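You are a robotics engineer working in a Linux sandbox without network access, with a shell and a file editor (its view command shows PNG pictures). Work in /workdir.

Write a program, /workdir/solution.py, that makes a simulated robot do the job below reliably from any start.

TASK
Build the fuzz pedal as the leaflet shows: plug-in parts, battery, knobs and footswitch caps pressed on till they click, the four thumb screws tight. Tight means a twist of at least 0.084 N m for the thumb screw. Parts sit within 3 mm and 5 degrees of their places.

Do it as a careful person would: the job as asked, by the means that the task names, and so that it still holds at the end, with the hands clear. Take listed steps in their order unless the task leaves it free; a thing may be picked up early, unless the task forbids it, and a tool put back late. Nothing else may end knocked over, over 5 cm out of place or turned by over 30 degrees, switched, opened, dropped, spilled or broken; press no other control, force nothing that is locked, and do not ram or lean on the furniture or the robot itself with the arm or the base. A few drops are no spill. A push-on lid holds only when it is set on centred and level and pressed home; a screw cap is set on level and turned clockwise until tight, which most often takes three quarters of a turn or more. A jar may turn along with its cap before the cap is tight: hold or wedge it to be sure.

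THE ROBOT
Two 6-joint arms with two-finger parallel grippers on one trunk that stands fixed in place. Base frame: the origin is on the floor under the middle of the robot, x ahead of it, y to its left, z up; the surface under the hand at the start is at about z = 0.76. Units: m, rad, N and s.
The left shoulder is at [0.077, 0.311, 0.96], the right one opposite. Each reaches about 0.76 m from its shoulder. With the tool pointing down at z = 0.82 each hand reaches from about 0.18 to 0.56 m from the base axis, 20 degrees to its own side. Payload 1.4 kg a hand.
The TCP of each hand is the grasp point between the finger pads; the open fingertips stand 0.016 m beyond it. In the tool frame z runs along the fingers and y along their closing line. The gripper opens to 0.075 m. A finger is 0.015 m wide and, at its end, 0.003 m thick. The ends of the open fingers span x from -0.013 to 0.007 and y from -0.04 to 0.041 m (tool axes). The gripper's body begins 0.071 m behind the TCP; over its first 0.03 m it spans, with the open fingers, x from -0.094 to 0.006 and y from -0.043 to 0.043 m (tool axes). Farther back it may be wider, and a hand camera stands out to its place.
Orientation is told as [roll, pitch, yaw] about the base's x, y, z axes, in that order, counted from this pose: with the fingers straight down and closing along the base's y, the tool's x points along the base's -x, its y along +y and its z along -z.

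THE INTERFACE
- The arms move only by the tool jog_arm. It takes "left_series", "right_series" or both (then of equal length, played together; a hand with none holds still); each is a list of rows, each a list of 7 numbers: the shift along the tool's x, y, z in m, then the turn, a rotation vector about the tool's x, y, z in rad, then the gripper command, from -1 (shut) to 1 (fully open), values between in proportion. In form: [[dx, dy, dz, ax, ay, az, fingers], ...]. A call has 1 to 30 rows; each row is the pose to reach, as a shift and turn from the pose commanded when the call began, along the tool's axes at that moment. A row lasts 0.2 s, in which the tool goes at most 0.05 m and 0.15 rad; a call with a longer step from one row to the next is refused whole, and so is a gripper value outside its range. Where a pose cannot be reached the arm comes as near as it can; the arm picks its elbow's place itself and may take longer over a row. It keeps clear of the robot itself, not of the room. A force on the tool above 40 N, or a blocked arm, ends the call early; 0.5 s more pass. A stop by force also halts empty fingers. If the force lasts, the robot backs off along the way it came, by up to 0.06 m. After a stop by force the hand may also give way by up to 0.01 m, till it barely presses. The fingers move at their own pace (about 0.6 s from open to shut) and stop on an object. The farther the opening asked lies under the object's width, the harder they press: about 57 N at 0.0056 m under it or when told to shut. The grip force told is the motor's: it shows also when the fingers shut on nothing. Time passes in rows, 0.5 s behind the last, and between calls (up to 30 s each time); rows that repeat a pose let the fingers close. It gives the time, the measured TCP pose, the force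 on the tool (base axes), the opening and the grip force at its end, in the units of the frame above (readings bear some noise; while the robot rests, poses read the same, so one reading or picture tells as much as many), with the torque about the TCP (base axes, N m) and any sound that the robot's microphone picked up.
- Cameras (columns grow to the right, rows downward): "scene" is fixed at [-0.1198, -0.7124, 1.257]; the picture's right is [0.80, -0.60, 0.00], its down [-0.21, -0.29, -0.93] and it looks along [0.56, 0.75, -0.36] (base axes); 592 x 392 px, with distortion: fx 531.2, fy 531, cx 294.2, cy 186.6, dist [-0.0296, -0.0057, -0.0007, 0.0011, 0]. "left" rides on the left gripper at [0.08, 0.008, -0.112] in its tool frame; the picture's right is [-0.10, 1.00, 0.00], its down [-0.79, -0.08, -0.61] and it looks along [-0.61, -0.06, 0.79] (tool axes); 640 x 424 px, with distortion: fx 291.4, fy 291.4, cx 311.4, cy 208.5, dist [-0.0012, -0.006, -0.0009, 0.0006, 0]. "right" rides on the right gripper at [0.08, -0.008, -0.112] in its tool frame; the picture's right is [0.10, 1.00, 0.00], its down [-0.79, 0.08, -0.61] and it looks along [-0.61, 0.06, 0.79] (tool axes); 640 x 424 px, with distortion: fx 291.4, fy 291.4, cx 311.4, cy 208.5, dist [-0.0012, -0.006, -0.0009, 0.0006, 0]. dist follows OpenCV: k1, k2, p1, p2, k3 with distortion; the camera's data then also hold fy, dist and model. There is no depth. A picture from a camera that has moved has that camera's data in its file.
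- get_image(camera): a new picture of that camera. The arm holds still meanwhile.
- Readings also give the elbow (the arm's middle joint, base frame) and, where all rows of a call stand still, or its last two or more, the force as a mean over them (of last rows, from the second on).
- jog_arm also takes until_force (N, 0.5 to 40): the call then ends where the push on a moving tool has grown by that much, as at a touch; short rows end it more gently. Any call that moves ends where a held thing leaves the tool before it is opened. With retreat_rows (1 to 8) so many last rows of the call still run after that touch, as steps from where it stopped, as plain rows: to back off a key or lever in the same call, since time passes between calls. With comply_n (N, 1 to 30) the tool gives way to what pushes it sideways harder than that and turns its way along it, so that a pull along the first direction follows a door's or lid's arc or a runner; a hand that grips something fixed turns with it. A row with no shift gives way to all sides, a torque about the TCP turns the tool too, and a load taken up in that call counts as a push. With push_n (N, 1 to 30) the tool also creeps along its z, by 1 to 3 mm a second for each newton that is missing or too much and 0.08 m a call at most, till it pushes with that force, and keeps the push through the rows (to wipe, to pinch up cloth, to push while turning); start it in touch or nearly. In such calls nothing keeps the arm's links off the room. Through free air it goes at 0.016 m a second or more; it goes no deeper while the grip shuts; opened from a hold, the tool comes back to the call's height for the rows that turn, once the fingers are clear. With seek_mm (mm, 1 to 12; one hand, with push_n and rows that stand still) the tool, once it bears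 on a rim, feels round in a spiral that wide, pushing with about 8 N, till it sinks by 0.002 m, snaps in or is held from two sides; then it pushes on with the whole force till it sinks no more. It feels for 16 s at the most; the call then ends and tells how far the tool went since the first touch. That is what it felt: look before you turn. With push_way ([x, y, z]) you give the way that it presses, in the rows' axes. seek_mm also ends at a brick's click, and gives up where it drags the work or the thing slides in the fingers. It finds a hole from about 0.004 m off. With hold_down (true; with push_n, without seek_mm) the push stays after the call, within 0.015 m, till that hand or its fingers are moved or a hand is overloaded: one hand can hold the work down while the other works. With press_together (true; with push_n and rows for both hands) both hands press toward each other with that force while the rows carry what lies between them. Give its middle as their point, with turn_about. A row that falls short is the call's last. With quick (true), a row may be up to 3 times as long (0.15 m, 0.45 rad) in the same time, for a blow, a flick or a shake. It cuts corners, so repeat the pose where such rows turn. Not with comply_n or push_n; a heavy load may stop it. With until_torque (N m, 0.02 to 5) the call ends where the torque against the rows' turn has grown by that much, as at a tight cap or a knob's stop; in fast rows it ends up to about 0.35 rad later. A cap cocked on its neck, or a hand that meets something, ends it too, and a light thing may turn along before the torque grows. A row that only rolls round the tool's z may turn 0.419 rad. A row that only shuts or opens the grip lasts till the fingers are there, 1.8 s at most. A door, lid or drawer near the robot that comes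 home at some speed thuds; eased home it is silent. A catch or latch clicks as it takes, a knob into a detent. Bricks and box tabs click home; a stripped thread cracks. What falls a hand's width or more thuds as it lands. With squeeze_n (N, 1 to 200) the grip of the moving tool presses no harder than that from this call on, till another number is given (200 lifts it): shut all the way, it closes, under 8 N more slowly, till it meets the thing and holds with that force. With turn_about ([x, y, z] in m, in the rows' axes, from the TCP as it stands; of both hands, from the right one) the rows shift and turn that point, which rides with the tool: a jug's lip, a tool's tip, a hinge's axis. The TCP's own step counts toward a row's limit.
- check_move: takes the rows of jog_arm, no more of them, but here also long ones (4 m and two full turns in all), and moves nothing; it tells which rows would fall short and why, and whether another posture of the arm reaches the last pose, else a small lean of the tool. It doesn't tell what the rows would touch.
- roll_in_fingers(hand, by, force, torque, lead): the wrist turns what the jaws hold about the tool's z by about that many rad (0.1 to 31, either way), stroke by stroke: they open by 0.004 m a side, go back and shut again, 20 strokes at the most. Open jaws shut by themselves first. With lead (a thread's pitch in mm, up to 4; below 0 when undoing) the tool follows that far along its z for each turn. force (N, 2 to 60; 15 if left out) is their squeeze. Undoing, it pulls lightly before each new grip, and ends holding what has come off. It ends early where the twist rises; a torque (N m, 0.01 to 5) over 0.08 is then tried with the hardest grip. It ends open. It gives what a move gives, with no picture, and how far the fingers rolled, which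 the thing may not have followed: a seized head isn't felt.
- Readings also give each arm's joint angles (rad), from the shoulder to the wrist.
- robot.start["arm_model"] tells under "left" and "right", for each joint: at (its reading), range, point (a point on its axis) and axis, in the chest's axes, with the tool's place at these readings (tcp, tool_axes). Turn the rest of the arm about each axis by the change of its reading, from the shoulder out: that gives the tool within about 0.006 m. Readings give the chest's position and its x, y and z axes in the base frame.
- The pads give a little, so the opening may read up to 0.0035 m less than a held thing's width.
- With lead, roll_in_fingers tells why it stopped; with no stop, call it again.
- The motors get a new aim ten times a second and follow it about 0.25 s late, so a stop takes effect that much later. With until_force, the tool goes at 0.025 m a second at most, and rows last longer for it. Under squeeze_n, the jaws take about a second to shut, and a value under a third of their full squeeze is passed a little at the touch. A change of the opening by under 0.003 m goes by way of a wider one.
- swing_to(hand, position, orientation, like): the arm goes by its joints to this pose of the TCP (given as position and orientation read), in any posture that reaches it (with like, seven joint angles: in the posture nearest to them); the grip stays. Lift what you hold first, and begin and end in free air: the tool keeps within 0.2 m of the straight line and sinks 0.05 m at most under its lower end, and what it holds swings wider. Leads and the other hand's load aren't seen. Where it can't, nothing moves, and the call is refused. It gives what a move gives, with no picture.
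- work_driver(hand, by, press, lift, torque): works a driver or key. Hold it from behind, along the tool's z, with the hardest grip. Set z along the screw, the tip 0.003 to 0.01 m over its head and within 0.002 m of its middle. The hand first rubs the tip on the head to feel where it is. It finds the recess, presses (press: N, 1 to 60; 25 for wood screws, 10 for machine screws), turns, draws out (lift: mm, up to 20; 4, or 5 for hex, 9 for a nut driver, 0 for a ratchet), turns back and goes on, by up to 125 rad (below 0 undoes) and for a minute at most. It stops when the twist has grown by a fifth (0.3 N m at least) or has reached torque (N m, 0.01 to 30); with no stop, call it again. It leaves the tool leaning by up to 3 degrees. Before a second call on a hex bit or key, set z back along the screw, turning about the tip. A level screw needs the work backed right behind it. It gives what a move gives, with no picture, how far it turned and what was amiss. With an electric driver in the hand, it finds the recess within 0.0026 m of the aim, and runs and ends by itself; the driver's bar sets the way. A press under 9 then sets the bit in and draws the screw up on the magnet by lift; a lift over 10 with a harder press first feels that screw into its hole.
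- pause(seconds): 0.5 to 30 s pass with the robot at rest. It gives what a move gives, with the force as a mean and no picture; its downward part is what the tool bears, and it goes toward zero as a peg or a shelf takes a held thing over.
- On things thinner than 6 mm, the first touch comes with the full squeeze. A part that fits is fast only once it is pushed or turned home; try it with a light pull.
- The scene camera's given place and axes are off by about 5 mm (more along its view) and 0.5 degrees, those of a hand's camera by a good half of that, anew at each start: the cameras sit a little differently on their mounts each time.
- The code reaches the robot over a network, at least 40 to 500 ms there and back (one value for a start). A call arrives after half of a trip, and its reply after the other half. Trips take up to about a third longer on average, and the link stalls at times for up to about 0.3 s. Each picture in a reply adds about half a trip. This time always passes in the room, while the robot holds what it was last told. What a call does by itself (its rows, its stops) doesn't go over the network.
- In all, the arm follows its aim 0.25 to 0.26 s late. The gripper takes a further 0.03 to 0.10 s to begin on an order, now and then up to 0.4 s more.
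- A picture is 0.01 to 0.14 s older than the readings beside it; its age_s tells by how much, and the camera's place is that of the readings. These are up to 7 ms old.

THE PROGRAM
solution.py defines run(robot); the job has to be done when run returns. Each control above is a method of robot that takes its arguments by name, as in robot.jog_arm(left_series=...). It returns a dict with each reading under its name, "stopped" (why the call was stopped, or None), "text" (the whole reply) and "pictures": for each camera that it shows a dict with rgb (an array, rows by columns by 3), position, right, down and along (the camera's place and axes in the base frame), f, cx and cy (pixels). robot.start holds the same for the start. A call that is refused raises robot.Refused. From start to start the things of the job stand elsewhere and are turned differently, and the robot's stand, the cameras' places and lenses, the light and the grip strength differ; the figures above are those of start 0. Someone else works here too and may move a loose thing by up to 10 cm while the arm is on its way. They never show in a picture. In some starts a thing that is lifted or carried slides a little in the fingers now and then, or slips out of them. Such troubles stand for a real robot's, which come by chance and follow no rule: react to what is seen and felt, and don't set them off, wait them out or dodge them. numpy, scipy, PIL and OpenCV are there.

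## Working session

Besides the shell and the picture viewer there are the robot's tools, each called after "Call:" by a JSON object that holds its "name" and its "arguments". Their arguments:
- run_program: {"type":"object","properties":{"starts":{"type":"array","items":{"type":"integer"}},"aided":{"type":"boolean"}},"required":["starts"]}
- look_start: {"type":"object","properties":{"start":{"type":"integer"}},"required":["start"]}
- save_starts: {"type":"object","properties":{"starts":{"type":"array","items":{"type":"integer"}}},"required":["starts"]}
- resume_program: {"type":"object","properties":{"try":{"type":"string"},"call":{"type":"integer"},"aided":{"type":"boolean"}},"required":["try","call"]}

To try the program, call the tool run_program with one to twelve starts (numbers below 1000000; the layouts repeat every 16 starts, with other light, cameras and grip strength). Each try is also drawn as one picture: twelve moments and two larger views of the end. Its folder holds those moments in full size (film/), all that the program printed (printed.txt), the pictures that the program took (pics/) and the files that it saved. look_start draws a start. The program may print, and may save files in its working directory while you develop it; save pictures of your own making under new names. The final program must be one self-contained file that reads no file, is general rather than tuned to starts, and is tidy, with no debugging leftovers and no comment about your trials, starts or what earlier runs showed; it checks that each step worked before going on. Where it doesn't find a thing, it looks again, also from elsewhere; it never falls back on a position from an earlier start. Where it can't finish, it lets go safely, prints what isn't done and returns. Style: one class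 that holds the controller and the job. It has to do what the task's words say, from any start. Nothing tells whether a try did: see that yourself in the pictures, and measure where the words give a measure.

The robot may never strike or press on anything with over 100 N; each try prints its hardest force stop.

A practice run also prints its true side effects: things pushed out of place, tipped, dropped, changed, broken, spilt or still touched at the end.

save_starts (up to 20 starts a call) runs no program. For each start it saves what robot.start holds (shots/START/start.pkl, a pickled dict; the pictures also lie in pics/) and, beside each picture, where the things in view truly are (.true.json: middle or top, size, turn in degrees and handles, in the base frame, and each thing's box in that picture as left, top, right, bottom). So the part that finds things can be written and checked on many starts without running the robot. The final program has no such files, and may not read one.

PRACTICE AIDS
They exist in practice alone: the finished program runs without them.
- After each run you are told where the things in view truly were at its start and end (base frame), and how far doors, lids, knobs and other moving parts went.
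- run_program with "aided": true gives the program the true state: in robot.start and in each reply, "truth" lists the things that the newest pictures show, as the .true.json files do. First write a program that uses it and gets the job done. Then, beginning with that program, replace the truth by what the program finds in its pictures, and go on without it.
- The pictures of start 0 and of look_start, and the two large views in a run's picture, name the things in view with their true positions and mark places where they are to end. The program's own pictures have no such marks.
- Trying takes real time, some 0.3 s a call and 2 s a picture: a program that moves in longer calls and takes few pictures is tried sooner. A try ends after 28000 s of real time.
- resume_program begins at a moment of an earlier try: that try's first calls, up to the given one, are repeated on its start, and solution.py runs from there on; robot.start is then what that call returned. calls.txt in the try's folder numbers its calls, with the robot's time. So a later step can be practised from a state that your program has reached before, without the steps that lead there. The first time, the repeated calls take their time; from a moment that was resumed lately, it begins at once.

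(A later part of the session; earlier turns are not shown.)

Call:
{"name": "run_program", "arguments": {"starts": [112,113,114,115,116,117,118,119,120,121,122,123]}}

```text
start 112: the program ran to its end; ended at 3020 s after 1193 calls; force stops 0; side effects: none; picture: runs/035_start112/film.png
truly, at the start (base frame, m): circuit board middle [0.618, 0.178, 0.817], turned -90.0 degrees; pedal face panel middle [0.589, -0.217, 0.805], turned -93.0 degrees; transistor middle [0.478, 0.139, 0.793], turned -103.0 degrees; transistor middle [0.553, 0.208, 0.793], turned -160.0 degrees; capacitor middle [0.552, 0.09, 0.795], turned -123.0 degrees; capacitor middle [0.589, 0.256, 0.795], turned 116.0 degrees; amplifier chip middle [0.559, 0.134, 0.791], turned 69.0 degrees; relay middle [0.613, 0.101, 0.794], turned 38.0 degrees; pedal battery middle [0.489, 0.194, 0.8], turned 18.0 degrees; thumb screw middle [0.464, -0.138, 0.796], turned 177.0 degrees; thumb screw middle [0.461, -0.186, 0.796], turned 177.0 degrees; thumb screw middle [0.465, -0.253, 0.795], turned 28.0 degrees; thumb screw middle [0.456, -0.282, 0.796], turned 177.0 degrees; pedal knob middle [0.503, -0.14, 0.794], turned -93.0 degrees; pedal knob middle [0.499, -0.212, 0.794], turned -43.0 degrees; pedal knob middle [0.495, -0.284, 0.794], turned 7.0 degrees
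truly, at the end (base frame, m): circuit board middle [0.379, -0.105, 0.792], turned -112.0 degrees; pedal face panel middle [0.362, -0.098, 0.803], turned -111.0 degrees; transistor middle [0.346, -0.126, 0.781], turned 177.0 degrees; transistor middle [0.369, -0.068, 0.781], turned -51.0 degrees; capacitor middle [0.368, -0.134, 0.785], turned -96.0 degrees; capacitor middle [0.391, -0.076, 0.783], turned 143.0 degrees; amplifier chip middle [0.358, -0.097, 0.779], turned 69.0 degrees; relay middle [0.379, -0.105, 0.783], turned 68.0 degrees; pedal battery middle [0.327, -0.084, 0.775], turned -111.0 degrees; thumb screw middle [0.337, -0.019, 0.801], turned -175.0 degrees; thumb screw middle [0.433, -0.056, 0.801], turned 78.0 degrees; thumb screw middle [0.386, -0.176, 0.801], turned 15.0 degrees; thumb screw middle [0.291, -0.139, 0.801], turned 166.0 degrees; pedal knob middle [0.386, -0.147, 0.809], turned -109.0 degrees; pedal knob middle [0.4, -0.113, 0.809], turned -110.0 degrees; pedal knob middle [0.413, -0.08, 0.809], turned -110.0 degrees
The pedal is built.

start 113: the program ran to its end; ended at 2975 s after 1246 calls; force stops 0; side effects: none; picture: runs/035_start113/film.png
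truly, at the start (base frame, m): circuit board middle [0.618, 0.178, 0.817], turned -90.0 degrees; pedal face panel middle [0.606, -0.218, 0.805], turned -90.0 degrees; transistor middle [0.476, 0.261, 0.793], turned -51.0 degrees; transistor middle [0.52, 0.167, 0.793], turned 82.0 degrees; capacitor middle [0.581, 0.097, 0.795], turned -20.0 degrees; capacitor middle [0.468, 0.217, 0.795], turned 33.0 degrees; amplifier chip middle [0.489, 0.178, 0.792], turned -90.0 degrees; relay middle [0.627, 0.099, 0.794], turned 63.0 degrees; pedal battery middle [0.538, 0.218, 0.795], turned -86.0 degrees; thumb screw middle [0.475, -0.133, 0.795], turned -81.0 degrees; thumb screw middle [0.465, -0.177, 0.795], turned -8.0 degrees; thumb screw middle [0.477, -0.242, 0.796], turned 180.0 degrees; thumb screw middle [0.477, -0.29, 0.796], turned 180.0 degrees; pedal knob middle [0.516, -0.146, 0.794], turned -90.0 degrees; pedal knob middle [0.516, -0.218, 0.794], turned -40.0 degrees; pedal knob middle [0.516, -0.29, 0.794], turned 10.0 degrees
truly, at the end (base frame, m): circuit board middle [0.369, -0.084, 0.792], turned -95.0 degrees; pedal face panel middle [0.35, -0.082, 0.803], turned -95.0 degrees; transistor middle [0.343, -0.113, 0.781], turned 121.0 degrees; transistor middle [0.349, -0.051, 0.781], turned -104.0 degrees; capacitor middle [0.371, -0.053, 0.783], turned -39.0 degrees; capacitor middle [0.366, -0.114, 0.784], turned -70.0 degrees; amplifier chip middle [0.346, -0.082, 0.78], turned -96.0 degrees; relay middle [0.369, -0.084, 0.783], turned 85.0 degrees; pedal battery middle [0.313, -0.079, 0.775], turned -95.0 degrees; thumb screw middle [0.406, -0.023, 0.801], turned 155.0 degrees; thumb screw middle [0.294, -0.143, 0.801], turned 0.0 degrees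; thumb screw middle [0.395, -0.151, 0.801], turned 157.0 degrees; thumb screw middle [0.305, -0.014, 0.801], turned -79.0 degrees; pedal knob middle [0.391, -0.085, 0.809], turned -94.0 degrees; pedal knob middle [0.394, -0.049, 0.809], turned -93.0 degrees; pedal knob middle [0.388, -0.121, 0.809], turned -95.0 degrees
Setback: the fingers did not close on the chip.
The pedal is built.

start 114: the program ran to its end; ended at 2954 s after 1231 calls; force stops 0; side effects: none; picture: runs/035_start114/film.png
truly, at the start (base frame, m): circuit board middle [0.618, 0.178, 0.817], turned -90.0 degrees; pedal face panel middle [0.606, -0.218, 0.805], turned -90.0 degrees; transistor middle [0.489, 0.246, 0.794], turned -90.0 degrees; transistor middle [0.489, 0.144, 0.794], turned -90.0 degrees; capacitor middle [0.555, 0.09, 0.795], turned 70.0 degrees; capacitor middle [0.609, 0.106, 0.795], turned -58.0 degrees; amplifier chip middle [0.645, 0.264, 0.791], turned -127.0 degrees; relay middle [0.538, 0.13, 0.795], turned -90.0 degrees; pedal battery middle [0.536, 0.232, 0.795], turned -40.0 degrees; thumb screw middle [0.477, -0.146, 0.796], turned -180.0 degrees; thumb screw middle [0.477, -0.194, 0.796], turned -180.0 degrees; thumb screw middle [0.477, -0.242, 0.796], turned -180.0 degrees; thumb screw middle [0.477, -0.29, 0.796], turned -180.0 degrees; pedal knob middle [0.516, -0.146, 0.794], turned -90.0 degrees; pedal knob middle [0.516, -0.218, 0.794], turned -40.0 degrees; pedal knob middle [0.516, -0.29, 0.794], turned 10.0 degrees
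truly, at the end (base frame, m): circuit board middle [0.381, -0.097, 0.792], turned -107.0 degrees; pedal face panel middle [0.363, -0.091, 0.803], turned -106.0 degrees; transistor middle [0.35, -0.12, 0.781], turned 155.0 degrees; transistor middle [0.368, -0.06, 0.781], turned 58.0 degrees; capacitor middle [0.372, -0.126, 0.784], turned 51.0 degrees; capacitor middle [0.39, -0.067, 0.783], turned -1.0 degrees; amplifier chip middle [0.359, -0.09, 0.78], turned -107.0 degrees; relay middle [0.381, -0.096, 0.783], turned -107.0 degrees; pedal battery middle [0.328, -0.081, 0.775], turned -108.0 degrees; thumb screw middle [0.333, -0.015, 0.801], turned -114.0 degrees; thumb screw middle [0.394, -0.168, 0.801], turned -67.0 degrees; thumb screw middle [0.43, -0.044, 0.801], turned -162.0 degrees; thumb screw middle [0.296, -0.139, 0.801], turned 114.0 degrees; pedal knob middle [0.392, -0.137, 0.809], turned -107.0 degrees; pedal knob middle [0.402, -0.103, 0.809], turned -107.0 degrees; pedal knob middle [0.413, -0.069, 0.809], turned -107.0 degrees
Setback: stopped in row 23 (left hand): the held thing left the tool; the commanded pose is now the measured one.
The pedal is built.

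start 115: the program ran to its end; ended at 2845 s after 1185 calls; force stops 0; side effects: none; picture: runs/035_start115/film.png
truly, at the start (base frame, m): circuit board middle [0.618, 0.178, 0.817], turned -90.0 degrees; pedal face panel middle [0.606, -0.218, 0.805], turned -90.0 degrees; transistor middle [0.473, 0.18, 0.793], turned -140.0 degrees; transistor middle [0.538, 0.167, 0.793], turned 104.0 degrees; capacitor middle [0.564, 0.151, 0.795], turned 32.0 degrees; capacitor middle [0.463, 0.101, 0.791], turned -77.0 degrees; amplifier chip middle [0.625, 0.261, 0.791], turned -164.0 degrees; relay middle [0.592, 0.1, 0.794], turned -109.0 degrees; pedal battery middle [0.538, 0.218, 0.795], turned -86.0 degrees; thumb screw middle [0.477, -0.146, 0.796], turned -180.0 degrees; thumb screw middle [0.477, -0.194, 0.796], turned -180.0 degrees; thumb screw middle [0.463, -0.221, 0.795], turned 92.0 degrees; thumb screw middle [0.477, -0.29, 0.796], turned -180.0 degrees; pedal knob middle [0.516, -0.146, 0.794], turned -90.0 degrees; pedal knob middle [0.516, -0.218, 0.794], turned -40.0 degrees; pedal knob middle [0.516, -0.29, 0.794], turned 10.0 degrees
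truly, at the end (base frame, m): circuit board middle [0.393, -0.098, 0.792], turned -104.0 degrees; pedal face panel middle [0.374, -0.093, 0.803], turned -104.0 degrees; transistor middle [0.363, -0.123, 0.782], turned 172.0 degrees; transistor middle [0.378, -0.062, 0.781], turned -132.0 degrees; capacitor middle [0.4, -0.068, 0.784], turned 42.0 degrees; capacitor middle [0.385, -0.128, 0.784], turned -24.0 degrees; amplifier chip middle [0.37, -0.092, 0.78], turned 76.0 degrees; relay middle [0.393, -0.098, 0.783], turned -104.0 degrees; pedal battery middle [0.338, -0.084, 0.775], turned -104.0 degrees; thumb screw middle [0.339, -0.018, 0.801], turned 27.0 degrees; thumb screw middle [0.439, -0.042, 0.801], turned 180.0 degrees; thumb screw middle [0.309, -0.144, 0.801], turned 42.0 degrees; thumb screw middle [0.408, -0.167, 0.801], turned 41.0 degrees; pedal knob middle [0.423, -0.068, 0.809], turned -104.0 degrees; pedal knob middle [0.414, -0.103, 0.809], turned -103.0 degrees; pedal knob middle [0.406, -0.138, 0.809], turned -107.0 degrees
The pedal is built.

start 116: the program ran to its end; ended at 3164 s after 1342 calls; force stops 0; side effects: none; picture: runs/035_start116/film.png
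truly, at the start (base frame, m): circuit board middle [0.582, 0.197, 0.817], turned -93.0 degrees; pedal face panel middle [0.633, -0.212, 0.805], turned -91.0 degrees; transistor middle [0.435, 0.242, 0.793], turned 80.0 degrees; transistor middle [0.475, 0.124, 0.793], turned -80.0 degrees; capacitor middle [0.547, 0.287, 0.795], turned -132.0 degrees; capacitor middle [0.594, 0.116, 0.795], turned -92.0 degrees; amplifier chip middle [0.604, 0.277, 0.791], turned -144.0 degrees; relay middle [0.443, 0.281, 0.794], turned -92.0 degrees; pedal battery middle [0.492, 0.272, 0.795], turned -49.0 degrees; thumb screw middle [0.503, -0.152, 0.795], turned 180.0 degrees; thumb screw middle [0.504, -0.187, 0.796], turned 179.0 degrees; thumb screw middle [0.497, -0.224, 0.795], turned 167.0 degrees; thumb screw middle [0.49, -0.277, 0.795], turned 72.0 degrees; pedal knob middle [0.543, -0.139, 0.794], turned -91.0 degrees; pedal knob middle [0.543, -0.211, 0.794], turned -41.0 degrees; pedal knob middle [0.542, -0.283, 0.794], turned 9.0 degrees
truly, at the end (base frame, m): circuit board middle [0.371, -0.082, 0.792], turned -101.0 degrees; pedal face panel middle [0.352, -0.079, 0.803], turned -100.0 degrees; transistor middle [0.343, -0.108, 0.781], turned -50.0 degrees; transistor middle [0.354, -0.047, 0.781], turned -156.0 degrees; capacitor middle [0.365, -0.112, 0.784], turned 131.0 degrees; capacitor middle [0.377, -0.051, 0.783], turned -63.0 degrees; amplifier chip middle [0.348, -0.077, 0.78], turned 80.0 degrees; relay middle [0.371, -0.081, 0.783], turned -101.0 degrees; pedal battery middle [0.316, -0.072, 0.775], turned -100.0 degrees; thumb screw middle [0.39, -0.151, 0.801], turned 86.0 degrees; thumb screw middle [0.314, -0.006, 0.801], turned 135.0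 degrees; thumb screw middle [0.414, -0.024, 0.801], turned -164.0 degrees; thumb screw middle [0.29, -0.132, 0.801], turned 56.0 degrees; pedal knob middle [0.386, -0.121, 0.809], turned -101.0 degrees; pedal knob middle [0.393, -0.086, 0.809], turned -99.0 degrees; pedal knob middle [0.399, -0.05, 0.809], turned -100.0 degrees
Setback: the fingers did not close on the capacitor.
The pedal is built.

start 117: the program ran to its end; ended at 2536 s after 1168 calls; force stops 0; side effects: none; picture: runs/035_start117/film.png
truly, at the start (base frame, m): circuit board middle [0.618, 0.178, 0.817], turned -90.0 degrees; pedal face panel middle [0.593, -0.21, 0.805], turned -89.0 degrees; transistor middle [0.525, 0.172, 0.793], turned -65.0 degrees; transistor middle [0.521, 0.102, 0.793], turned -74.0 degrees; capacitor middle [0.493, 0.264, 0.795], turned 156.0 degrees; capacitor middle [0.629, 0.265, 0.795], turned 141.0 degrees; amplifier chip middle [0.488, 0.114, 0.798], turned -99.0 degrees; relay middle [0.561, 0.131, 0.794], turned 30.0 degrees; pedal battery middle [0.538, 0.218, 0.795], turned -86.0 degrees; thumb screw middle [0.463, -0.14, 0.796], turned -179.0 degrees; thumb screw middle [0.464, -0.188, 0.796], turned -179.0 degrees; thumb screw middle [0.464, -0.236, 0.796], turned -179.0 degrees; thumb screw middle [0.465, -0.284, 0.796], turned -179.0 degrees; pedal knob middle [0.502, -0.139, 0.794], turned -89.0 degrees; pedal knob middle [0.503, -0.211, 0.794], turned -39.0 degrees; pedal knob middle [0.504, -0.283, 0.794], turned 11.0 degrees
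truly, at the end (base frame, m): circuit board middle [0.382, -0.1, 0.792], turned -105.0 degrees; pedal face panel middle [0.364, -0.095, 0.803], turned -105.0 degrees; transistor middle [0.368, -0.064, 0.781], turned -127.0 degrees; transistor middle [0.352, -0.124, 0.781], turned 68.0 degrees; capacitor middle [0.374, -0.13, 0.784], turned -37.0 degrees; capacitor middle [0.39, -0.07, 0.783], turned 128.0 degrees; amplifier chip middle [0.36, -0.094, 0.78], turned 75.0 degrees; relay middle [0.382, -0.1, 0.783], turned 76.0 degrees; pedal battery middle [0.328, -0.086, 0.775], turned -105.0 degrees; thumb screw middle [0.299, -0.145, 0.801], turned -61.0 degrees; thumb screw middle [0.397, -0.171, 0.801], turned -81.0 degrees; thumb screw middle [0.43, -0.046, 0.801], turned 118.0 degrees; thumb screw middle [0.331, -0.02, 0.801], turned -41.0 degrees; pedal knob middle [0.413, -0.071, 0.809], turned -105.0 degrees; pedal knob middle [0.403, -0.106, 0.809], turned -104.0 degrees; pedal knob middle [0.394, -0.14, 0.809], turned -107.0 degrees
The pedal is built.

start 118: the program ran to its end; ended at 323 s after 124 calls; force stops 0; side effects: none; picture: runs/035_start118/film.png
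truly, at the start (base frame, m): circuit board middle [0.618, 0.178, 0.817], turned -90.0 degrees; pedal face panel middle [0.606, -0.218, 0.805], turned -90.0 degrees; transistor middle [0.489, 0.246, 0.794], turned -90.0 degrees; transistor middle [0.545, 0.146, 0.793], turned 44.0 degrees; capacitor middle [0.497, 0.203, 0.795], turned -5.0 degrees; capacitor middle [0.602, 0.104, 0.795], turned 6.0 degrees; amplifier chip middle [0.473, 0.145, 0.791], turned 94.0 degrees; relay middle [0.536, 0.11, 0.795], turned 38.0 degrees; pedal battery middle [0.538, 0.218, 0.795], turned -86.0 degrees; thumb screw middle [0.477, -0.146, 0.796], turned -180.0 degrees; thumb screw middle [0.477, -0.194, 0.796], turned -180.0 degrees; thumb screw middle [0.474, -0.258, 0.795], turned 172.0 degrees; thumb screw middle [0.477, -0.29, 0.796], turned -180.0 degrees; pedal knob middle [0.516, -0.146, 0.794], turned -90.0 degrees; pedal knob middle [0.516, -0.218, 0.794], turned -40.0 degrees; pedal knob middle [0.516, -0.29, 0.794], turned 10.0 degrees
truly, at the end (base frame, m): circuit board middle [0.39, 0.021, 0.772], turned -89.0 degrees; pedal face panel middle [0.606, -0.218, 0.805], turned -90.0 degrees; transistor middle [0.489, 0.246, 0.794], turned -90.0 degrees; transistor middle [0.545, 0.146, 0.793], turned 44.0 degrees; capacitor middle [0.497, 0.203, 0.795], turned -5.0 degrees; capacitor middle [0.602, 0.104, 0.795], turned 6.0 degrees; amplifier chip middle [0.473, 0.145, 0.791], turned 94.0 degrees; relay middle [0.536, 0.11, 0.795], turned 38.0 degrees; pedal battery middle [0.538, 0.218, 0.795], turned -86.0 degrees; thumb screw middle [0.477, -0.146, 0.796], turned -180.0 degrees; thumb screw middle [0.477, -0.194, 0.796], turned -180.0 degrees; thumb screw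 middle [0.474, -0.258, 0.795], turned 172.0 degrees; thumb screw middle [0.477, -0.29, 0.796], turned -180.0 degrees; pedal knob middle [0.516, -0.146, 0.794], turned -90.0 degrees; pedal knob middle [0.516, -0.218, 0.794], turned -40.0 degrees; pedal knob middle [0.516, -0.29, 0.794], turned 10.0 degrees
Setback: stopped in row 20 (left hand): the held thing left the tool; the commanded pose is now the measured one.
Setback: the board is not to be seen.
Setback: no grip takes the board from where it lies to where it is to go.
Setback: no grip takes the board from where it lies to where it is to go.
Setback: no grip takes the board from where it lies to where it is to go.
Setback: no grip takes the board from where it lies to where it is to go.
Not done: fit a board, fit a capacitor, fit a capacitor, fit a chip, fit a relay, fit a transistor, fit a transistor, fit a battery, check a capacitor, check a capacitor, check a chip, check a relay, check a transistor, check a transistor, find the parts on the right, bring the enclosure near, fit a panel, fit a screw, fit a screw, fit a screw, fit a screw, tighten a screw, tighten a screw, tighten a screw, tighten a screw, fit a knob, fit a knob, fit a knob, fit a cap, fit a cap.

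start 119: the program ran to its end; ended at 2651 s after 1257 calls; force stops 1, the hardest at 40 N; side effects: none; picture: runs/035_start119/film.png
truly, at the start (base frame, m): circuit board middle [0.618, 0.178, 0.817], turned -90.0 degrees; pedal face panel middle [0.6, -0.216, 0.805], turned -89.0 degrees; transistor middle [0.654, 0.102, 0.793], turned -108.0 degrees; transistor middle [0.592, 0.099, 0.793], turned 157.0 degrees; capacitor middle [0.467, 0.137, 0.795], turned 93.0 degrees; capacitor middle [0.489, 0.11, 0.796], turned -90.0 degrees; amplifier chip middle [0.537, 0.163, 0.791], turned 55.0 degrees; relay middle [0.557, 0.11, 0.794], turned -155.0 degrees; pedal battery middle [0.538, 0.218, 0.795], turned -86.0 degrees; thumb screw middle [0.47, -0.146, 0.796], turned -179.0 degrees; thumb screw middle [0.471, -0.194, 0.796], turned -179.0 degrees; thumb screw middle [0.471, -0.242, 0.796], turned -179.0 degrees; thumb screw middle [0.472, -0.29, 0.796], turned -179.0 degrees; pedal knob middle [0.509, -0.146, 0.794], turned -89.0 degrees; pedal knob middle [0.51, -0.218, 0.794], turned -39.0 degrees; pedal knob middle [0.511, -0.29, 0.794], turned 11.0 degrees
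truly, at the end (base frame, m): circuit board middle [0.394, -0.101, 0.792], turned -100.0 degrees; pedal face panel middle [0.375, -0.098, 0.803], turned -99.0 degrees; transistor middle [0.376, -0.067, 0.781], turned -80.0 degrees; transistor middle [0.366, -0.128, 0.782], turned 171.0 degrees; capacitor middle [0.388, -0.132, 0.784], turned -111.0 degrees; capacitor middle [0.399, -0.071, 0.783], turned 138.0 degrees; amplifier chip middle [0.371, -0.098, 0.78], turned 81.0 degrees; relay middle [0.394, -0.101, 0.782], turned -100.0 degrees; pedal battery middle [0.339, -0.092, 0.775], turned -100.0 degrees; thumb screw middle [0.314, -0.153, 0.801], turned 54.0 degrees; thumb screw middle [0.436, -0.043, 0.801], turned 96.0 degrees; thumb screw middle [0.336, -0.026, 0.801], turned 172.0 degrees; thumb screw middle [0.415, -0.17, 0.801], turned 113.0 degrees; pedal knob middle [0.421, -0.069, 0.809], turned -99.0 degrees; pedal knob middle [0.415, -0.105, 0.809], turned -98.0 degrees; pedal knob middle [0.409, -0.14, 0.809], turned -99.0 degrees
The pedal is built.

start 120: the program ran to its end; ended at 2969 s after 1202 calls; force stops 0; side effects: none; picture: runs/035_start120/film.png
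truly, at the start (base frame, m): circuit board middle [0.618, 0.178, 0.817], turned -90.0 degrees; pedal face panel middle [0.606, -0.218, 0.805], turned -90.0 degrees; transistor middle [0.538, 0.094, 0.793], turned 93.0 degrees; capacitor middle [0.489, 0.212, 0.796], turned -90.0 degrees; capacitor middle [0.505, 0.099, 0.795], turned 67.0 degrees; amplifier chip middle [0.468, 0.166, 0.791], turned 110.0 degrees; relay middle [0.516, 0.164, 0.794], turned -15.0 degrees; pedal battery middle [0.538, 0.218, 0.795], turned -86.0 degrees; thumb screw middle [0.477, -0.146, 0.796], turned 180.0 degrees; thumb screw middle [0.467, -0.206, 0.795], turned 27.0 degrees; thumb screw middle [0.477, -0.242, 0.796], turned 180.0 degrees; thumb screw middle [0.477, -0.29, 0.796], turned 180.0 degrees; pedal knob middle [0.516, -0.146, 0.794], turned -90.0 degrees; pedal knob middle [0.516, -0.218, 0.794], turned -40.0 degrees; pedal knob middle [0.516, -0.29, 0.794], turned 10.0 degrees; footswitch cap middle [0.516, -0.182, 0.791], turned -90.0 degrees
truly, at the end (base frame, m): circuit board middle [0.397, -0.092, 0.792], turned -100.0 degrees; pedal face panel middle [0.378, -0.089, 0.803], turned -100.0 degrees; transistor middle [0.38, -0.057, 0.781], turned 45.0 degrees; capacitor middle [0.391, -0.123, 0.783], turned 79.0 degrees; capacitor middle [0.402, -0.062, 0.783], turned 64.0 degrees; amplifier chip middle [0.374, -0.088, 0.78], turned 80.0 degrees; relay middle [0.397, -0.092, 0.783], turned -100.0 degrees; pedal battery middle [0.342, -0.082, 0.775], turned -100.0 degrees; thumb screw middle [0.339, -0.016, 0.801], turned 99.0 degrees; thumb screw middle [0.317, -0.143, 0.801], turned -45.0 degrees; thumb screw middle [0.417, -0.161, 0.801], turned 159.0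 degrees; thumb screw middle [0.44, -0.034, 0.801], turned 160.0 degrees; pedal knob middle [0.425, -0.061, 0.809], turned -101.0 degrees; pedal knob middle [0.418, -0.096, 0.809], turned -100.0 degrees; pedal knob middle [0.412, -0.131, 0.809], turned -100.0 degrees; footswitch cap middle [0.342, -0.125, 0.814], turned -142.0 degrees
The pedal is built.

start 121: the program ran to its end; ended at 3214 s after 1373 calls; force stops 0; side effects: none; picture: runs/035_start121/film.png
truly, at the start (base frame, m): circuit board middle [0.618, 0.178, 0.817], turned -90.0 degrees; pedal face panel middle [0.606, -0.218, 0.805], turned -90.0 degrees; transistor middle [0.498, 0.232, 0.791], turned 160.0 degrees; capacitor middle [0.477, 0.253, 0.795], turned 175.0 degrees; capacitor middle [0.542, 0.094, 0.795], turned -89.0 degrees; amplifier chip middle [0.622, 0.257, 0.791], turned 163.0 degrees; relay middle [0.52, 0.138, 0.794], turned -109.0 degrees; pedal battery middle [0.533, 0.231, 0.795], turned -74.0 degrees; thumb screw middle [0.477, -0.146, 0.796], turned -180.0 degrees; thumb screw middle [0.477, -0.194, 0.796], turned -180.0 degrees; thumb screw middle [0.477, -0.242, 0.796], turned -180.0 degrees; thumb screw middle [0.477, -0.29, 0.796], turned -180.0 degrees; pedal knob middle [0.516, -0.146, 0.794], turned -90.0 degrees; pedal knob middle [0.516, -0.218, 0.794], turned -40.0 degrees; pedal knob middle [0.516, -0.29, 0.794], turned 10.0 degrees; footswitch cap middle [0.516, -0.182, 0.791], turned -90.0 degrees
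truly, at the end (base frame, m): circuit board middle [0.374, -0.096, 0.792], turned -104.0 degrees; pedal face panel middle [0.356, -0.091, 0.803], turned -103.0 degrees; transistor middle [0.359, -0.06, 0.781], turned 35.0 degrees; transistor middle [0.345, -0.12, 0.781], turned 76.0 degrees; capacitor middle [0.367, -0.126, 0.783], turned 62.0 degrees; capacitor middle [0.382, -0.065, 0.783], turned -105.0 degrees; amplifier chip middle [0.352, -0.09, 0.78], turned 76.0 degrees; relay middle [0.374, -0.095, 0.783], turned 76.0 degrees; pedal battery middle [0.32, -0.082, 0.775], turned -103.0 degrees; thumb screw middle [0.321, -0.016, 0.801], turned -148.0 degrees; thumb screw middle [0.42, -0.039, 0.801], turned 75.0 degrees; thumb screw middle [0.391, -0.165, 0.801], turned -169.0 degrees; thumb screw middle [0.292, -0.142, 0.801], turned 142.0 degrees; pedal knob middle [0.387, -0.136, 0.809], turned -104.0 degrees; pedal knob middle [0.396, -0.101, 0.809], turned -105.0 degrees; pedal knob middle [0.404, -0.066, 0.809], turned -104.0 degrees
Setback: the fingers did not close on the relay.
The pedal is built.

start 122: the program ran to its end; ended at 2759 s after 1219 calls; force stops 0; side effects: none; picture: runs/035_start122/film.png
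truly, at the start (base frame, m): circuit board middle [0.618, 0.178, 0.817], turned -90.0 degrees; pedal face panel middle [0.603, -0.21, 0.805], turned -88.0 degrees; transistor middle [0.573, 0.101, 0.793], turned -72.0 degrees; transistor middle [0.504, 0.15, 0.793], turned -93.0 degrees; capacitor middle [0.646, 0.1, 0.795], turned -48.0 degrees; capacitor middle [0.466, 0.097, 0.795], turned 30.0 degrees; amplifier chip middle [0.543, 0.104, 0.791], turned 18.0 degrees; relay middle [0.556, 0.161, 0.796], turned -125.0 degrees; pedal battery middle [0.538, 0.218, 0.795], turned -86.0 degrees; thumb screw middle [0.471, -0.143, 0.796], turned -178.0 degrees; thumb screw middle [0.473, -0.191, 0.796], turned -178.0 degrees; thumb screw middle [0.467, -0.227, 0.795], turned 59.0 degrees; thumb screw middle [0.476, -0.287, 0.796], turned -178.0 degrees; pedal knob middle [0.51, -0.142, 0.794], turned -88.0 degrees; pedal knob middle [0.513, -0.213, 0.794], turned -38.0 degrees; pedal knob middle [0.515, -0.285, 0.794], turned 12.0 degrees
truly, at the end (base frame, m): circuit board middle [0.37, -0.09, 0.792], turned -100.0 degrees; pedal face panel middle [0.351, -0.087, 0.803], turned -99.0 degrees; transistor middle [0.352, -0.056, 0.781], turned -42.0 degrees; transistor middle [0.342, -0.117, 0.781], turned 22.0 degrees; capacitor middle [0.375, -0.06, 0.783], turned -2.0 degrees; capacitor middle [0.365, -0.121, 0.784], turned 9.0 degrees; amplifier chip middle [0.347, -0.086, 0.78], turned 80.0 degrees; relay middle [0.37, -0.09, 0.783], turned -100.0 degrees; pedal battery middle [0.314, -0.081, 0.775], turned -100.0 degrees; thumb screw middle [0.412, -0.031, 0.801], turned 122.0 degrees; thumb screw middle [0.311, -0.015, 0.801], turned 89.0 degrees;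 thumb screw middle [0.29, -0.142, 0.801], turned 131.0 degrees; thumb screw middle [0.391, -0.158, 0.801], turned 63.0 degrees; pedal knob middle [0.398, -0.058, 0.809], turned -99.0 degrees; pedal knob middle [0.391, -0.094, 0.809], turned -99.0 degrees; pedal knob middle [0.385, -0.129, 0.809], turned -99.0 degrees
The pedal is built.

start 123: the program ran to its end; ended at 2533 s after 1174 calls; force stops 0; side effects: none; picture: runs/035_start123/film.png
truly, at the start (base frame, m): circuit board middle [0.619, 0.147, 0.817], turned 88.0 degrees; pedal face panel middle [0.596, -0.208, 0.805], turned -90.0 degrees; transistor middle [0.615, 0.236, 0.793], turned -164.0 degrees; transistor middle [0.489, 0.144, 0.794], turned -90.0 degrees; capacitor middle [0.559, 0.091, 0.795], turned -122.0 degrees; capacitor middle [0.521, 0.119, 0.795], turned 103.0 degrees; amplifier chip middle [0.655, 0.234, 0.791], turned 102.0 degrees; relay middle [0.548, 0.163, 0.794], turned 95.0 degrees; pedal battery middle [0.536, 0.228, 0.795], turned -162.0 degrees; thumb screw middle [0.466, -0.137, 0.796], turned -180.0 degrees; thumb screw middle [0.467, -0.185, 0.796], turned -180.0 degrees; thumb screw middle [0.467, -0.233, 0.796], turned -180.0 degrees; thumb screw middle [0.467, -0.281, 0.796], turned -180.0 degrees; pedal knob middle [0.505, -0.136, 0.794], turned -90.0 degrees; pedal knob middle [0.506, -0.208, 0.794], turned -40.0 degrees; pedal knob middle [0.506, -0.28, 0.794], turned 10.0 degrees
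truly, at the end (base frame, m): circuit board middle [0.369, -0.093, 0.792], turned -103.0 degrees; pedal face panel middle [0.351, -0.089, 0.803], turned -103.0 degrees; transistor middle [0.354, -0.058, 0.781], turned -102.0 degrees; transistor middle [0.34, -0.118, 0.781], turned -176.0 degrees; capacitor middle [0.376, -0.063, 0.783], turned 36.0 degrees; capacitor middle [0.362, -0.124, 0.783], turned 76.0 degrees; amplifier chip middle [0.347, -0.088, 0.78], turned 77.0 degrees; relay middle [0.369, -0.094, 0.783], turned 76.0 degrees; pedal battery middle [0.315, -0.081, 0.775], turned -103.0 degrees; thumb screw middle [0.287, -0.141, 0.801], turned -145.0 degrees; thumb screw middle [0.386, -0.164, 0.801], turned 126.0 degrees; thumb screw middle [0.415, -0.038, 0.801], turned 82.0 degrees; thumb screw middle [0.316, -0.015, 0.801], turned 167.0 degrees; pedal knob middle [0.391, -0.098, 0.809], turned -103.0 degrees; pedal knob middle [0.399, -0.063, 0.809], turned -103.0 degrees; pedal knob middle [0.383, -0.133, 0.809], turned -104.0 degrees
The pedal is built.
```

```bash
cd /workdir; python3 - <<'EOF'
from PIL import Image
ims=[Image.open(f'runs/035_start{s}/film.png') for s in range(112,124)]
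print(ims[0].size)
import os; print(sorted(os.listdir('runs/035_start112/film')), sorted(os.listdir('runs/035_start112')), sorted(os.listdir('runs/035_start112/pics'))[-4:])
EOF
for s in $(seq 112 123); do echo "$s snaps $(grep -c snap runs/035_start$s/calls.txt) thud $(grep -c thud runs/035_start$s/calls.txt) crack $(grep -c crack runs/035_start$s/calls.txt)"; done; tail -3 runs/035_start112/calls.txt | cut -c1-200; grep -n -i "stop" runs/035_start{114,118,119}/calls.txt | cut -c1-300; cat dev/mont.py
```

```text
(1280, 1000)
['00_0s.png', '01_72s.png', '02_162s.png', '03_267s.png', '04_423s.png', '05_671s.png', '06_1039s.png', '07_1282s.png', '08_1580s.png', '09_1953s.png', '10_2677s.png', '11_3020s.png'] ['calls.txt', 'film', 'film.png', 'pics', 'printed.txt', 'solution.py'] ['992_right.json', '992_right.png', '999_right.json', '999_right.png']
112 snaps 0 thud 0 crack 0
113 snaps 0 thud 0 crack 0
114 snaps 0 thud 0 crack 0
115 snaps 0 thud 0 crack 0
116 snaps 0 thud 0 crack 0
117 snaps 0 thud 0 crack 0
118 snaps 0 thud 0 crack 0
119 snaps 0 thud 0 crack 0
120 snaps 0 thud 0 crack 0
121 snaps 0 thud 0 crack 0
122 snaps 0 thud 0 crack 0
123 snaps 0 thud 0 crack 0
1191 3012.1 s jog_arm
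1192 3014.4 s jog_arm
1193 3019.5 s jog_arm
import sys,cv2,numpy as np,glob
# mont.py out dir cols scale ids...   (pictures turned upright)
out,d,cols,sc=sys.argv[1],sys.argv[2],int(sys.argv[3]),float(sys.argv[4])
ims=[]
for a in sys.argv[5:]:
    crop=None
    if ':' in a: a,c=a.split(':'); crop=[int(x) for x in c.split(',')]
    f=sorted(glob.glob(f'{d}/pics/{int(a):03d}_*.png'))[0]; im=cv2.imread(f)
    if 'scene' not in f: im=im[::-1,::-1]
    if crop: im=im[crop[1]:crop[3],crop[0]:crop[2]]
    im=cv2.resize(im,None,fx=sc,fy=sc,interpolation=cv2.INTER_CUBIC)
    cv2.putText(im,a,(3,14),0,0.5,(0,255,255),1); ims.append(im)
H=max(i.shape[0] for i in ims);W=max(i.shape[1] for i in ims)
ims=[np.pad(i,((0,H-i.shape[0]),(0,W-i.shape[1]),(0,0))) for i in ims]
while len(ims)%cols: ims.append(ims[0]*0)
cv2.imwrite(out,np.vstack([np.hstack(ims[i:i+cols]) for i in range(0,len(ims),cols)]))
```

View /workdir/runs/035_start118/film.png

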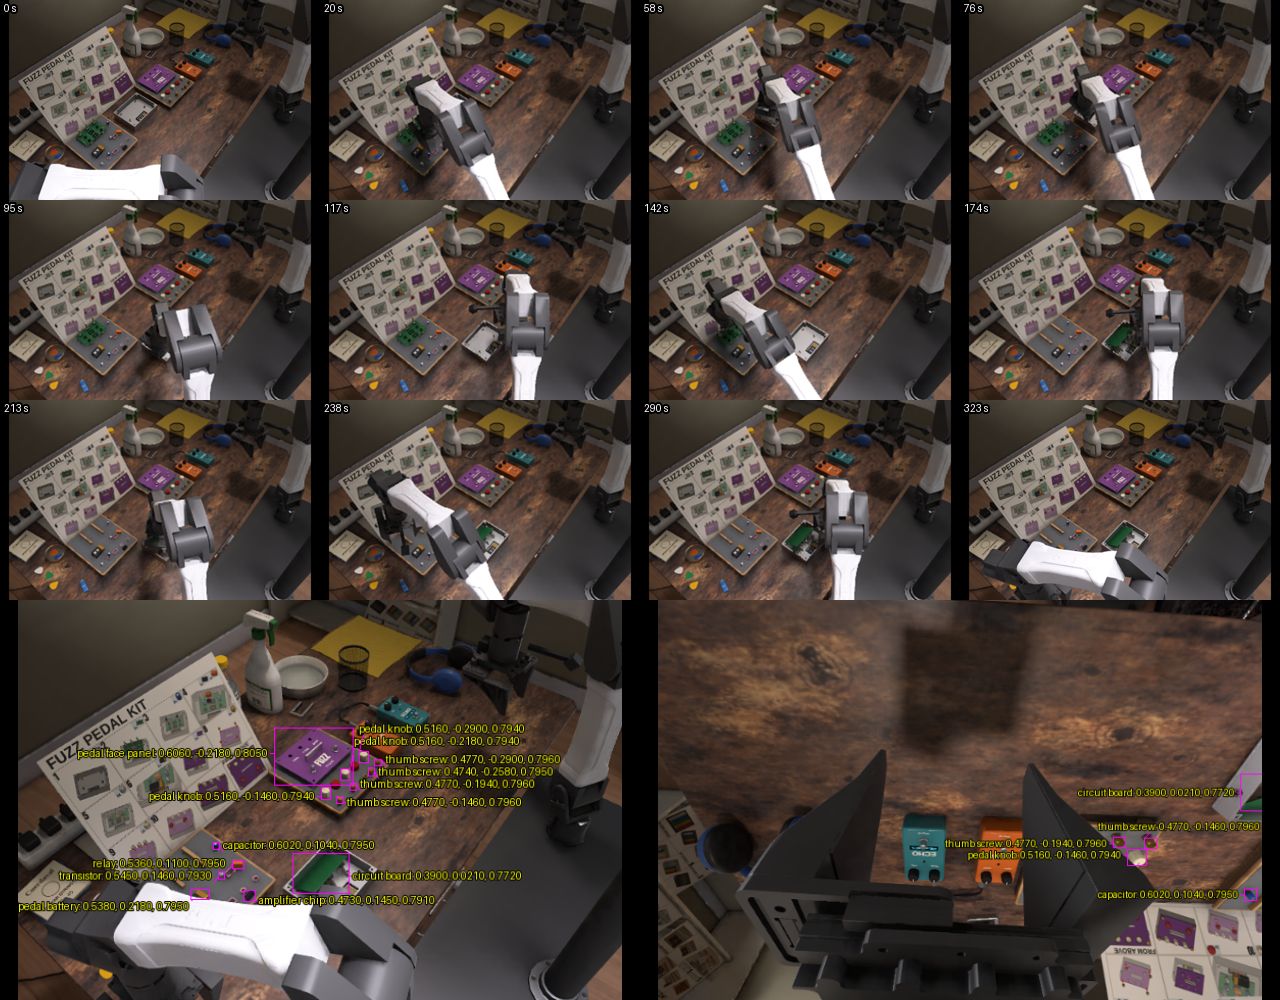

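```bash
cd /workdir; python3 - <<'EOF'
import cv2,glob,re,numpy as np,os
ims=[]
for s in range(112,124):
    if s==118: continue
    fs=sorted(glob.glob(f'runs/035_start{s}/pics/*.png'),key=lambda f:int(os.path.basename(f).split('_')[0]))
    print(s,[os.path.basename(f) for f in fs[-4:]])
    f=sorted(glob.glob(f'runs/035_start{s}/film/11_*'))[0]; a=cv2.imread(f); b=cv2.imread(sorted(glob.glob(f'runs/035_start{s}/film/00_*'))[0])
    def purple(i):
        i=i.astype(float)+5; return ((i[...,2]/i[...,1]>1.4)&(i[...,0]/i[...,1]>1.5)).astype(np.float32)
    d=cv2.blur(purple(a)-cv2.dilate(purple(b),np.ones((5,5))),(41,41)); y,x=np.unravel_index(d.argmax(),d.shape)
    r=a.shape[1]//10
    c=cv2.resize(cv2.getRectSubPix(a,(2*r,int(1.7*r)),(float(x),float(y))),(380,323),interpolation=cv2.INTER_CUBIC)
    cv2.putText(c,str(s),(4,18),0,0.6,(0,255,255),2); ims.append(c)
ims.append(ims[0]*0)
cv2.imwrite('v/r10.png',np.vstack([np.hstack(ims[i:i+4]) for i in (0,4,8)]))
EOF
```

```text
112 ['1234_right.png', '1244_right.png', '1246_right.png', '1253_right.png']
113 ['1290_right.png', '1298_right.png', '1301_right.png', '1306_right.png']
114 ['1278_right.png', '1286_right.png', '1289_right.png', '1291_right.png']
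115 ['1228_right.png', '1237_right.png', '1239_right.png', '1242_right.png']
116 ['1385_right.png', '1392_right.png', '1394_right.png', '1401_right.png']
117 ['1203_right.png', '1214_right.png', '1216_right.png', '1223_right.png']
119 ['1301_right.png', '1311_right.png', '1313_right.png', '1315_right.png']
120 ['1245_right.png', '1253_right.png', '1255_right.png', '1261_right.png']
121 ['1422_right.png', '1429_right.png', '1431_right.png', '1435_right.png']
122 ['1264_right.png', '1269_right.png', '1271_right.png', '1275_right.png']
123 ['1211_right.png', '1223_right.png', '1226_right.png', '1230_right.png']
```

View /workdir/v/r10.png

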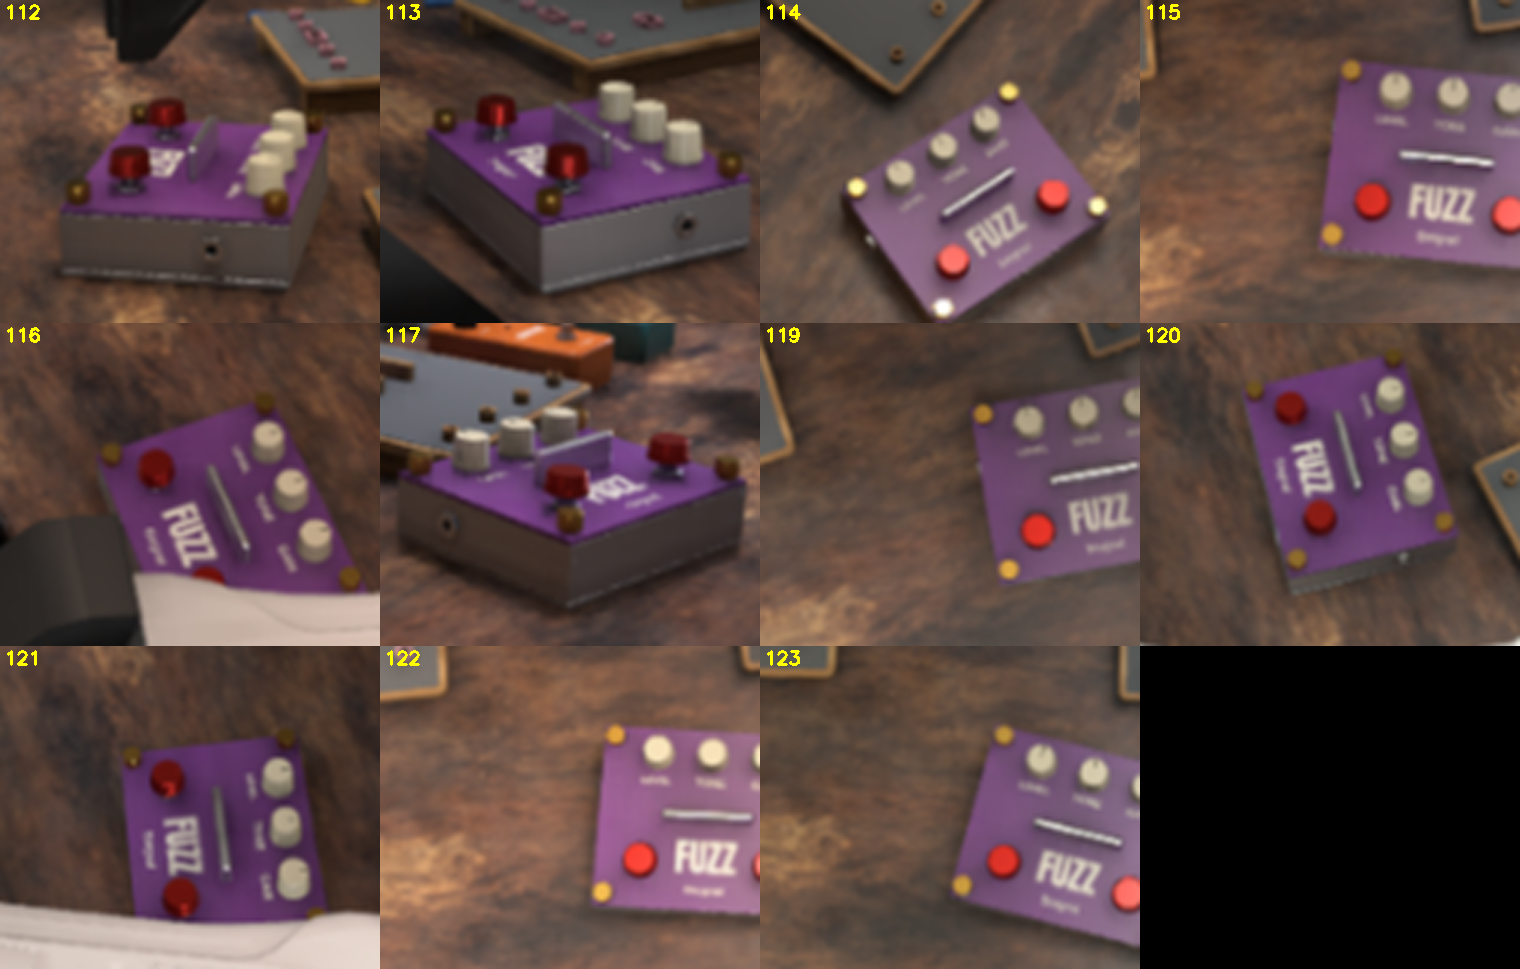

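```bash
cd /workdir; python3 - <<'EOF'
import cv2,glob,numpy as np,os,json
ims=[]
for s in (115,119,122,123):
    a=cv2.imread(sorted(glob.glob(f'runs/035_start{s}/film/11_*'))[0]); a=cv2.resize(a,(700,464),interpolation=cv2.INTER_CUBIC)
    cv2.putText(a,str(s),(4,18),0,0.6,(0,255,255),2); ims.append(a)
cv2.imwrite('v/r11.png',np.vstack([np.hstack(ims[:2]),np.hstack(ims[2:])]))
# offsets of the reported true places from the nominal ones, in the panel's / board's frame
D={112:((.379,-.105,-112),(.362,-.098,-111),[(.346,-.126),(.369,-.068),(.368,-.134),(.391,-.076),(.358,-.097),(.379,-.105)],[(.327,-.084),(.337,-.019),(.433,-.056),(.386,-.176),(.291,-.139),(.386,-.147),(.4,-.113),(.413,-.08)]),
113:((.369,-.084,-95),(.35,-.082,-95),[(.343,-.113),(.349,-.051),(.371,-.053),(.366,-.114),(.346,-.082),(.369,-.084)],[(.313,-.079),(.406,-.023),(.294,-.143),(.395,-.151),(.305,-.014),(.391,-.085),(.394,-.049),(.388,-.121)]),
114:((.381,-.097,-107),(.363,-.091,-106),[(.35,-.12),(.368,-.06),(.372,-.126),(.39,-.067),(.359,-.09),(.381,-.096)],[(.328,-.081),(.333,-.015),(.394,-.168),(.43,-.044),(.296,-.139),(.392,-.137),(.402,-.103),(.413,-.069)]),
115:((.393,-.098,-104),(.374,-.093,-104),[(.363,-.123),(.378,-.062),(.4,-.068),(.385,-.128),(.37,-.092),(.393,-.098)],[(.338,-.084),(.339,-.018),(.439,-.042),(.309,-.144),(.408,-.167),(.423,-.068),(.414,-.103),(.406,-.138)]),
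116:((.371,-.082,-101),(.352,-.079,-100),[(.343,-.108),(.354,-.047),(.365,-.112),(.377,-.051),(.348,-.077),(.371,-.081)],[(.316,-.072),(.39,-.151),(.314,-.006),(.414,-.024),(.29,-.132),(.386,-.121),(.393,-.086),(.399,-.05)]),
117:((.382,-.1,-105),(.364,-.095,-105),[(.368,-.064),(.352,-.124),(.374,-.13),(.39,-.07),(.36,-.094),(.382,-.1)],[(.328,-.086),(.299,-.145),(.397,-.171),(.43,-.046),(.331,-.02),(.413,-.071),(.403,-.106),(.394,-.14)]),
119:((.394,-.101,-100),(.375,-.098,-99),[(.376,-.067),(.366,-.128),(.388,-.132),(.399,-.071),(.371,-.098),(.394,-.101)],[(.339,-.092),(.314,-.153),(.436,-.043),(.336,-.026),(.415,-.17),(.421,-.069),(.415,-.105),(.409,-.14)]),
120:((.397,-.092,-100),(.378,-.089,-100),[(.38,-.057),(.391,-.123),(.402,-.062),(.374,-.088),(.397,-.092)],[(.342,-.082),(.339,-.016),(.317,-.143),(.417,-.161),(.44,-.034),(.425,-.061),(.418,-.096),(.412,-.131),(.342,-.125)]),
121:((.374,-.096,-104),(.356,-.091,-103),[(.359,-.06),(.345,-.12),(.367,-.126),(.382,-.065),(.352,-.09),(.374,-.095)],[(.32,-.082),(.321,-.016),(.42,-.039),(.391,-.165),(.292,-.142),(.387,-.136),(.396,-.101),(.404,-.066)]),
122:((.37,-.09,-100),(.351,-.087,-99),[(.352,-.056),(.342,-.117),(.375,-.06),(.365,-.121),(.347,-.086),(.37,-.09)],[(.314,-.081),(.412,-.031),(.311,-.015),(.29,-.142),(.391,-.158),(.398,-.058),(.391,-.094),(.385,-.129)]),
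123:((.369,-.093,-103),(.351,-.089,-103),[(.354,-.058),(.34,-.118),(.376,-.063),(.362,-.124),(.347,-.088),(.369,-.094)],[(.315,-.081),(.287,-.141),(.386,-.164),(.415,-.038),(.316,-.015),(.391,-.098),(.399,-.063),(.383,-.133)])}
NB=np.array([(.7,-31),(.7,31),(-22.3,0),(.7,0),(-22.3,-31),(-22.3,31)])
NP=np.array([(-36.5,0),(19,0)]+[(51.2*x,64.6*y) for x in(-1,1) for y in(-1,1)]+[(41.2,y) for y in(36,0,-36)]+[(-30,42.1),(-30,-42.1)])
def worst(base,pts,N):
    a=np.radians(base[2]+90);R=np.array([[np.cos(a),-np.sin(a)],[np.sin(a),np.cos(a)]])
    L=(np.array(pts)-base[:2])@R*1000
    return np.linalg.norm(L[:,None]-N,axis=2).min(1).max().round(1)
for s,(b,p,i,o) in D.items(): print(s,worst(b,i,NB),worst(p,o+[b[:2]],NP))
EOF
cmp solution.py runs/035_start112/solution.py && echo same
```

```text
112 0.9 1.7
113 1.4 1.3
114 1.4 1.4
115 1.5 1.1
116 1.3 1.8
117 0.7 1.5
119 1.5 1.5
120 1.4 1.0
121 1.4 1.2
122 1.5 1.1
123 1.1 0.7
same
```

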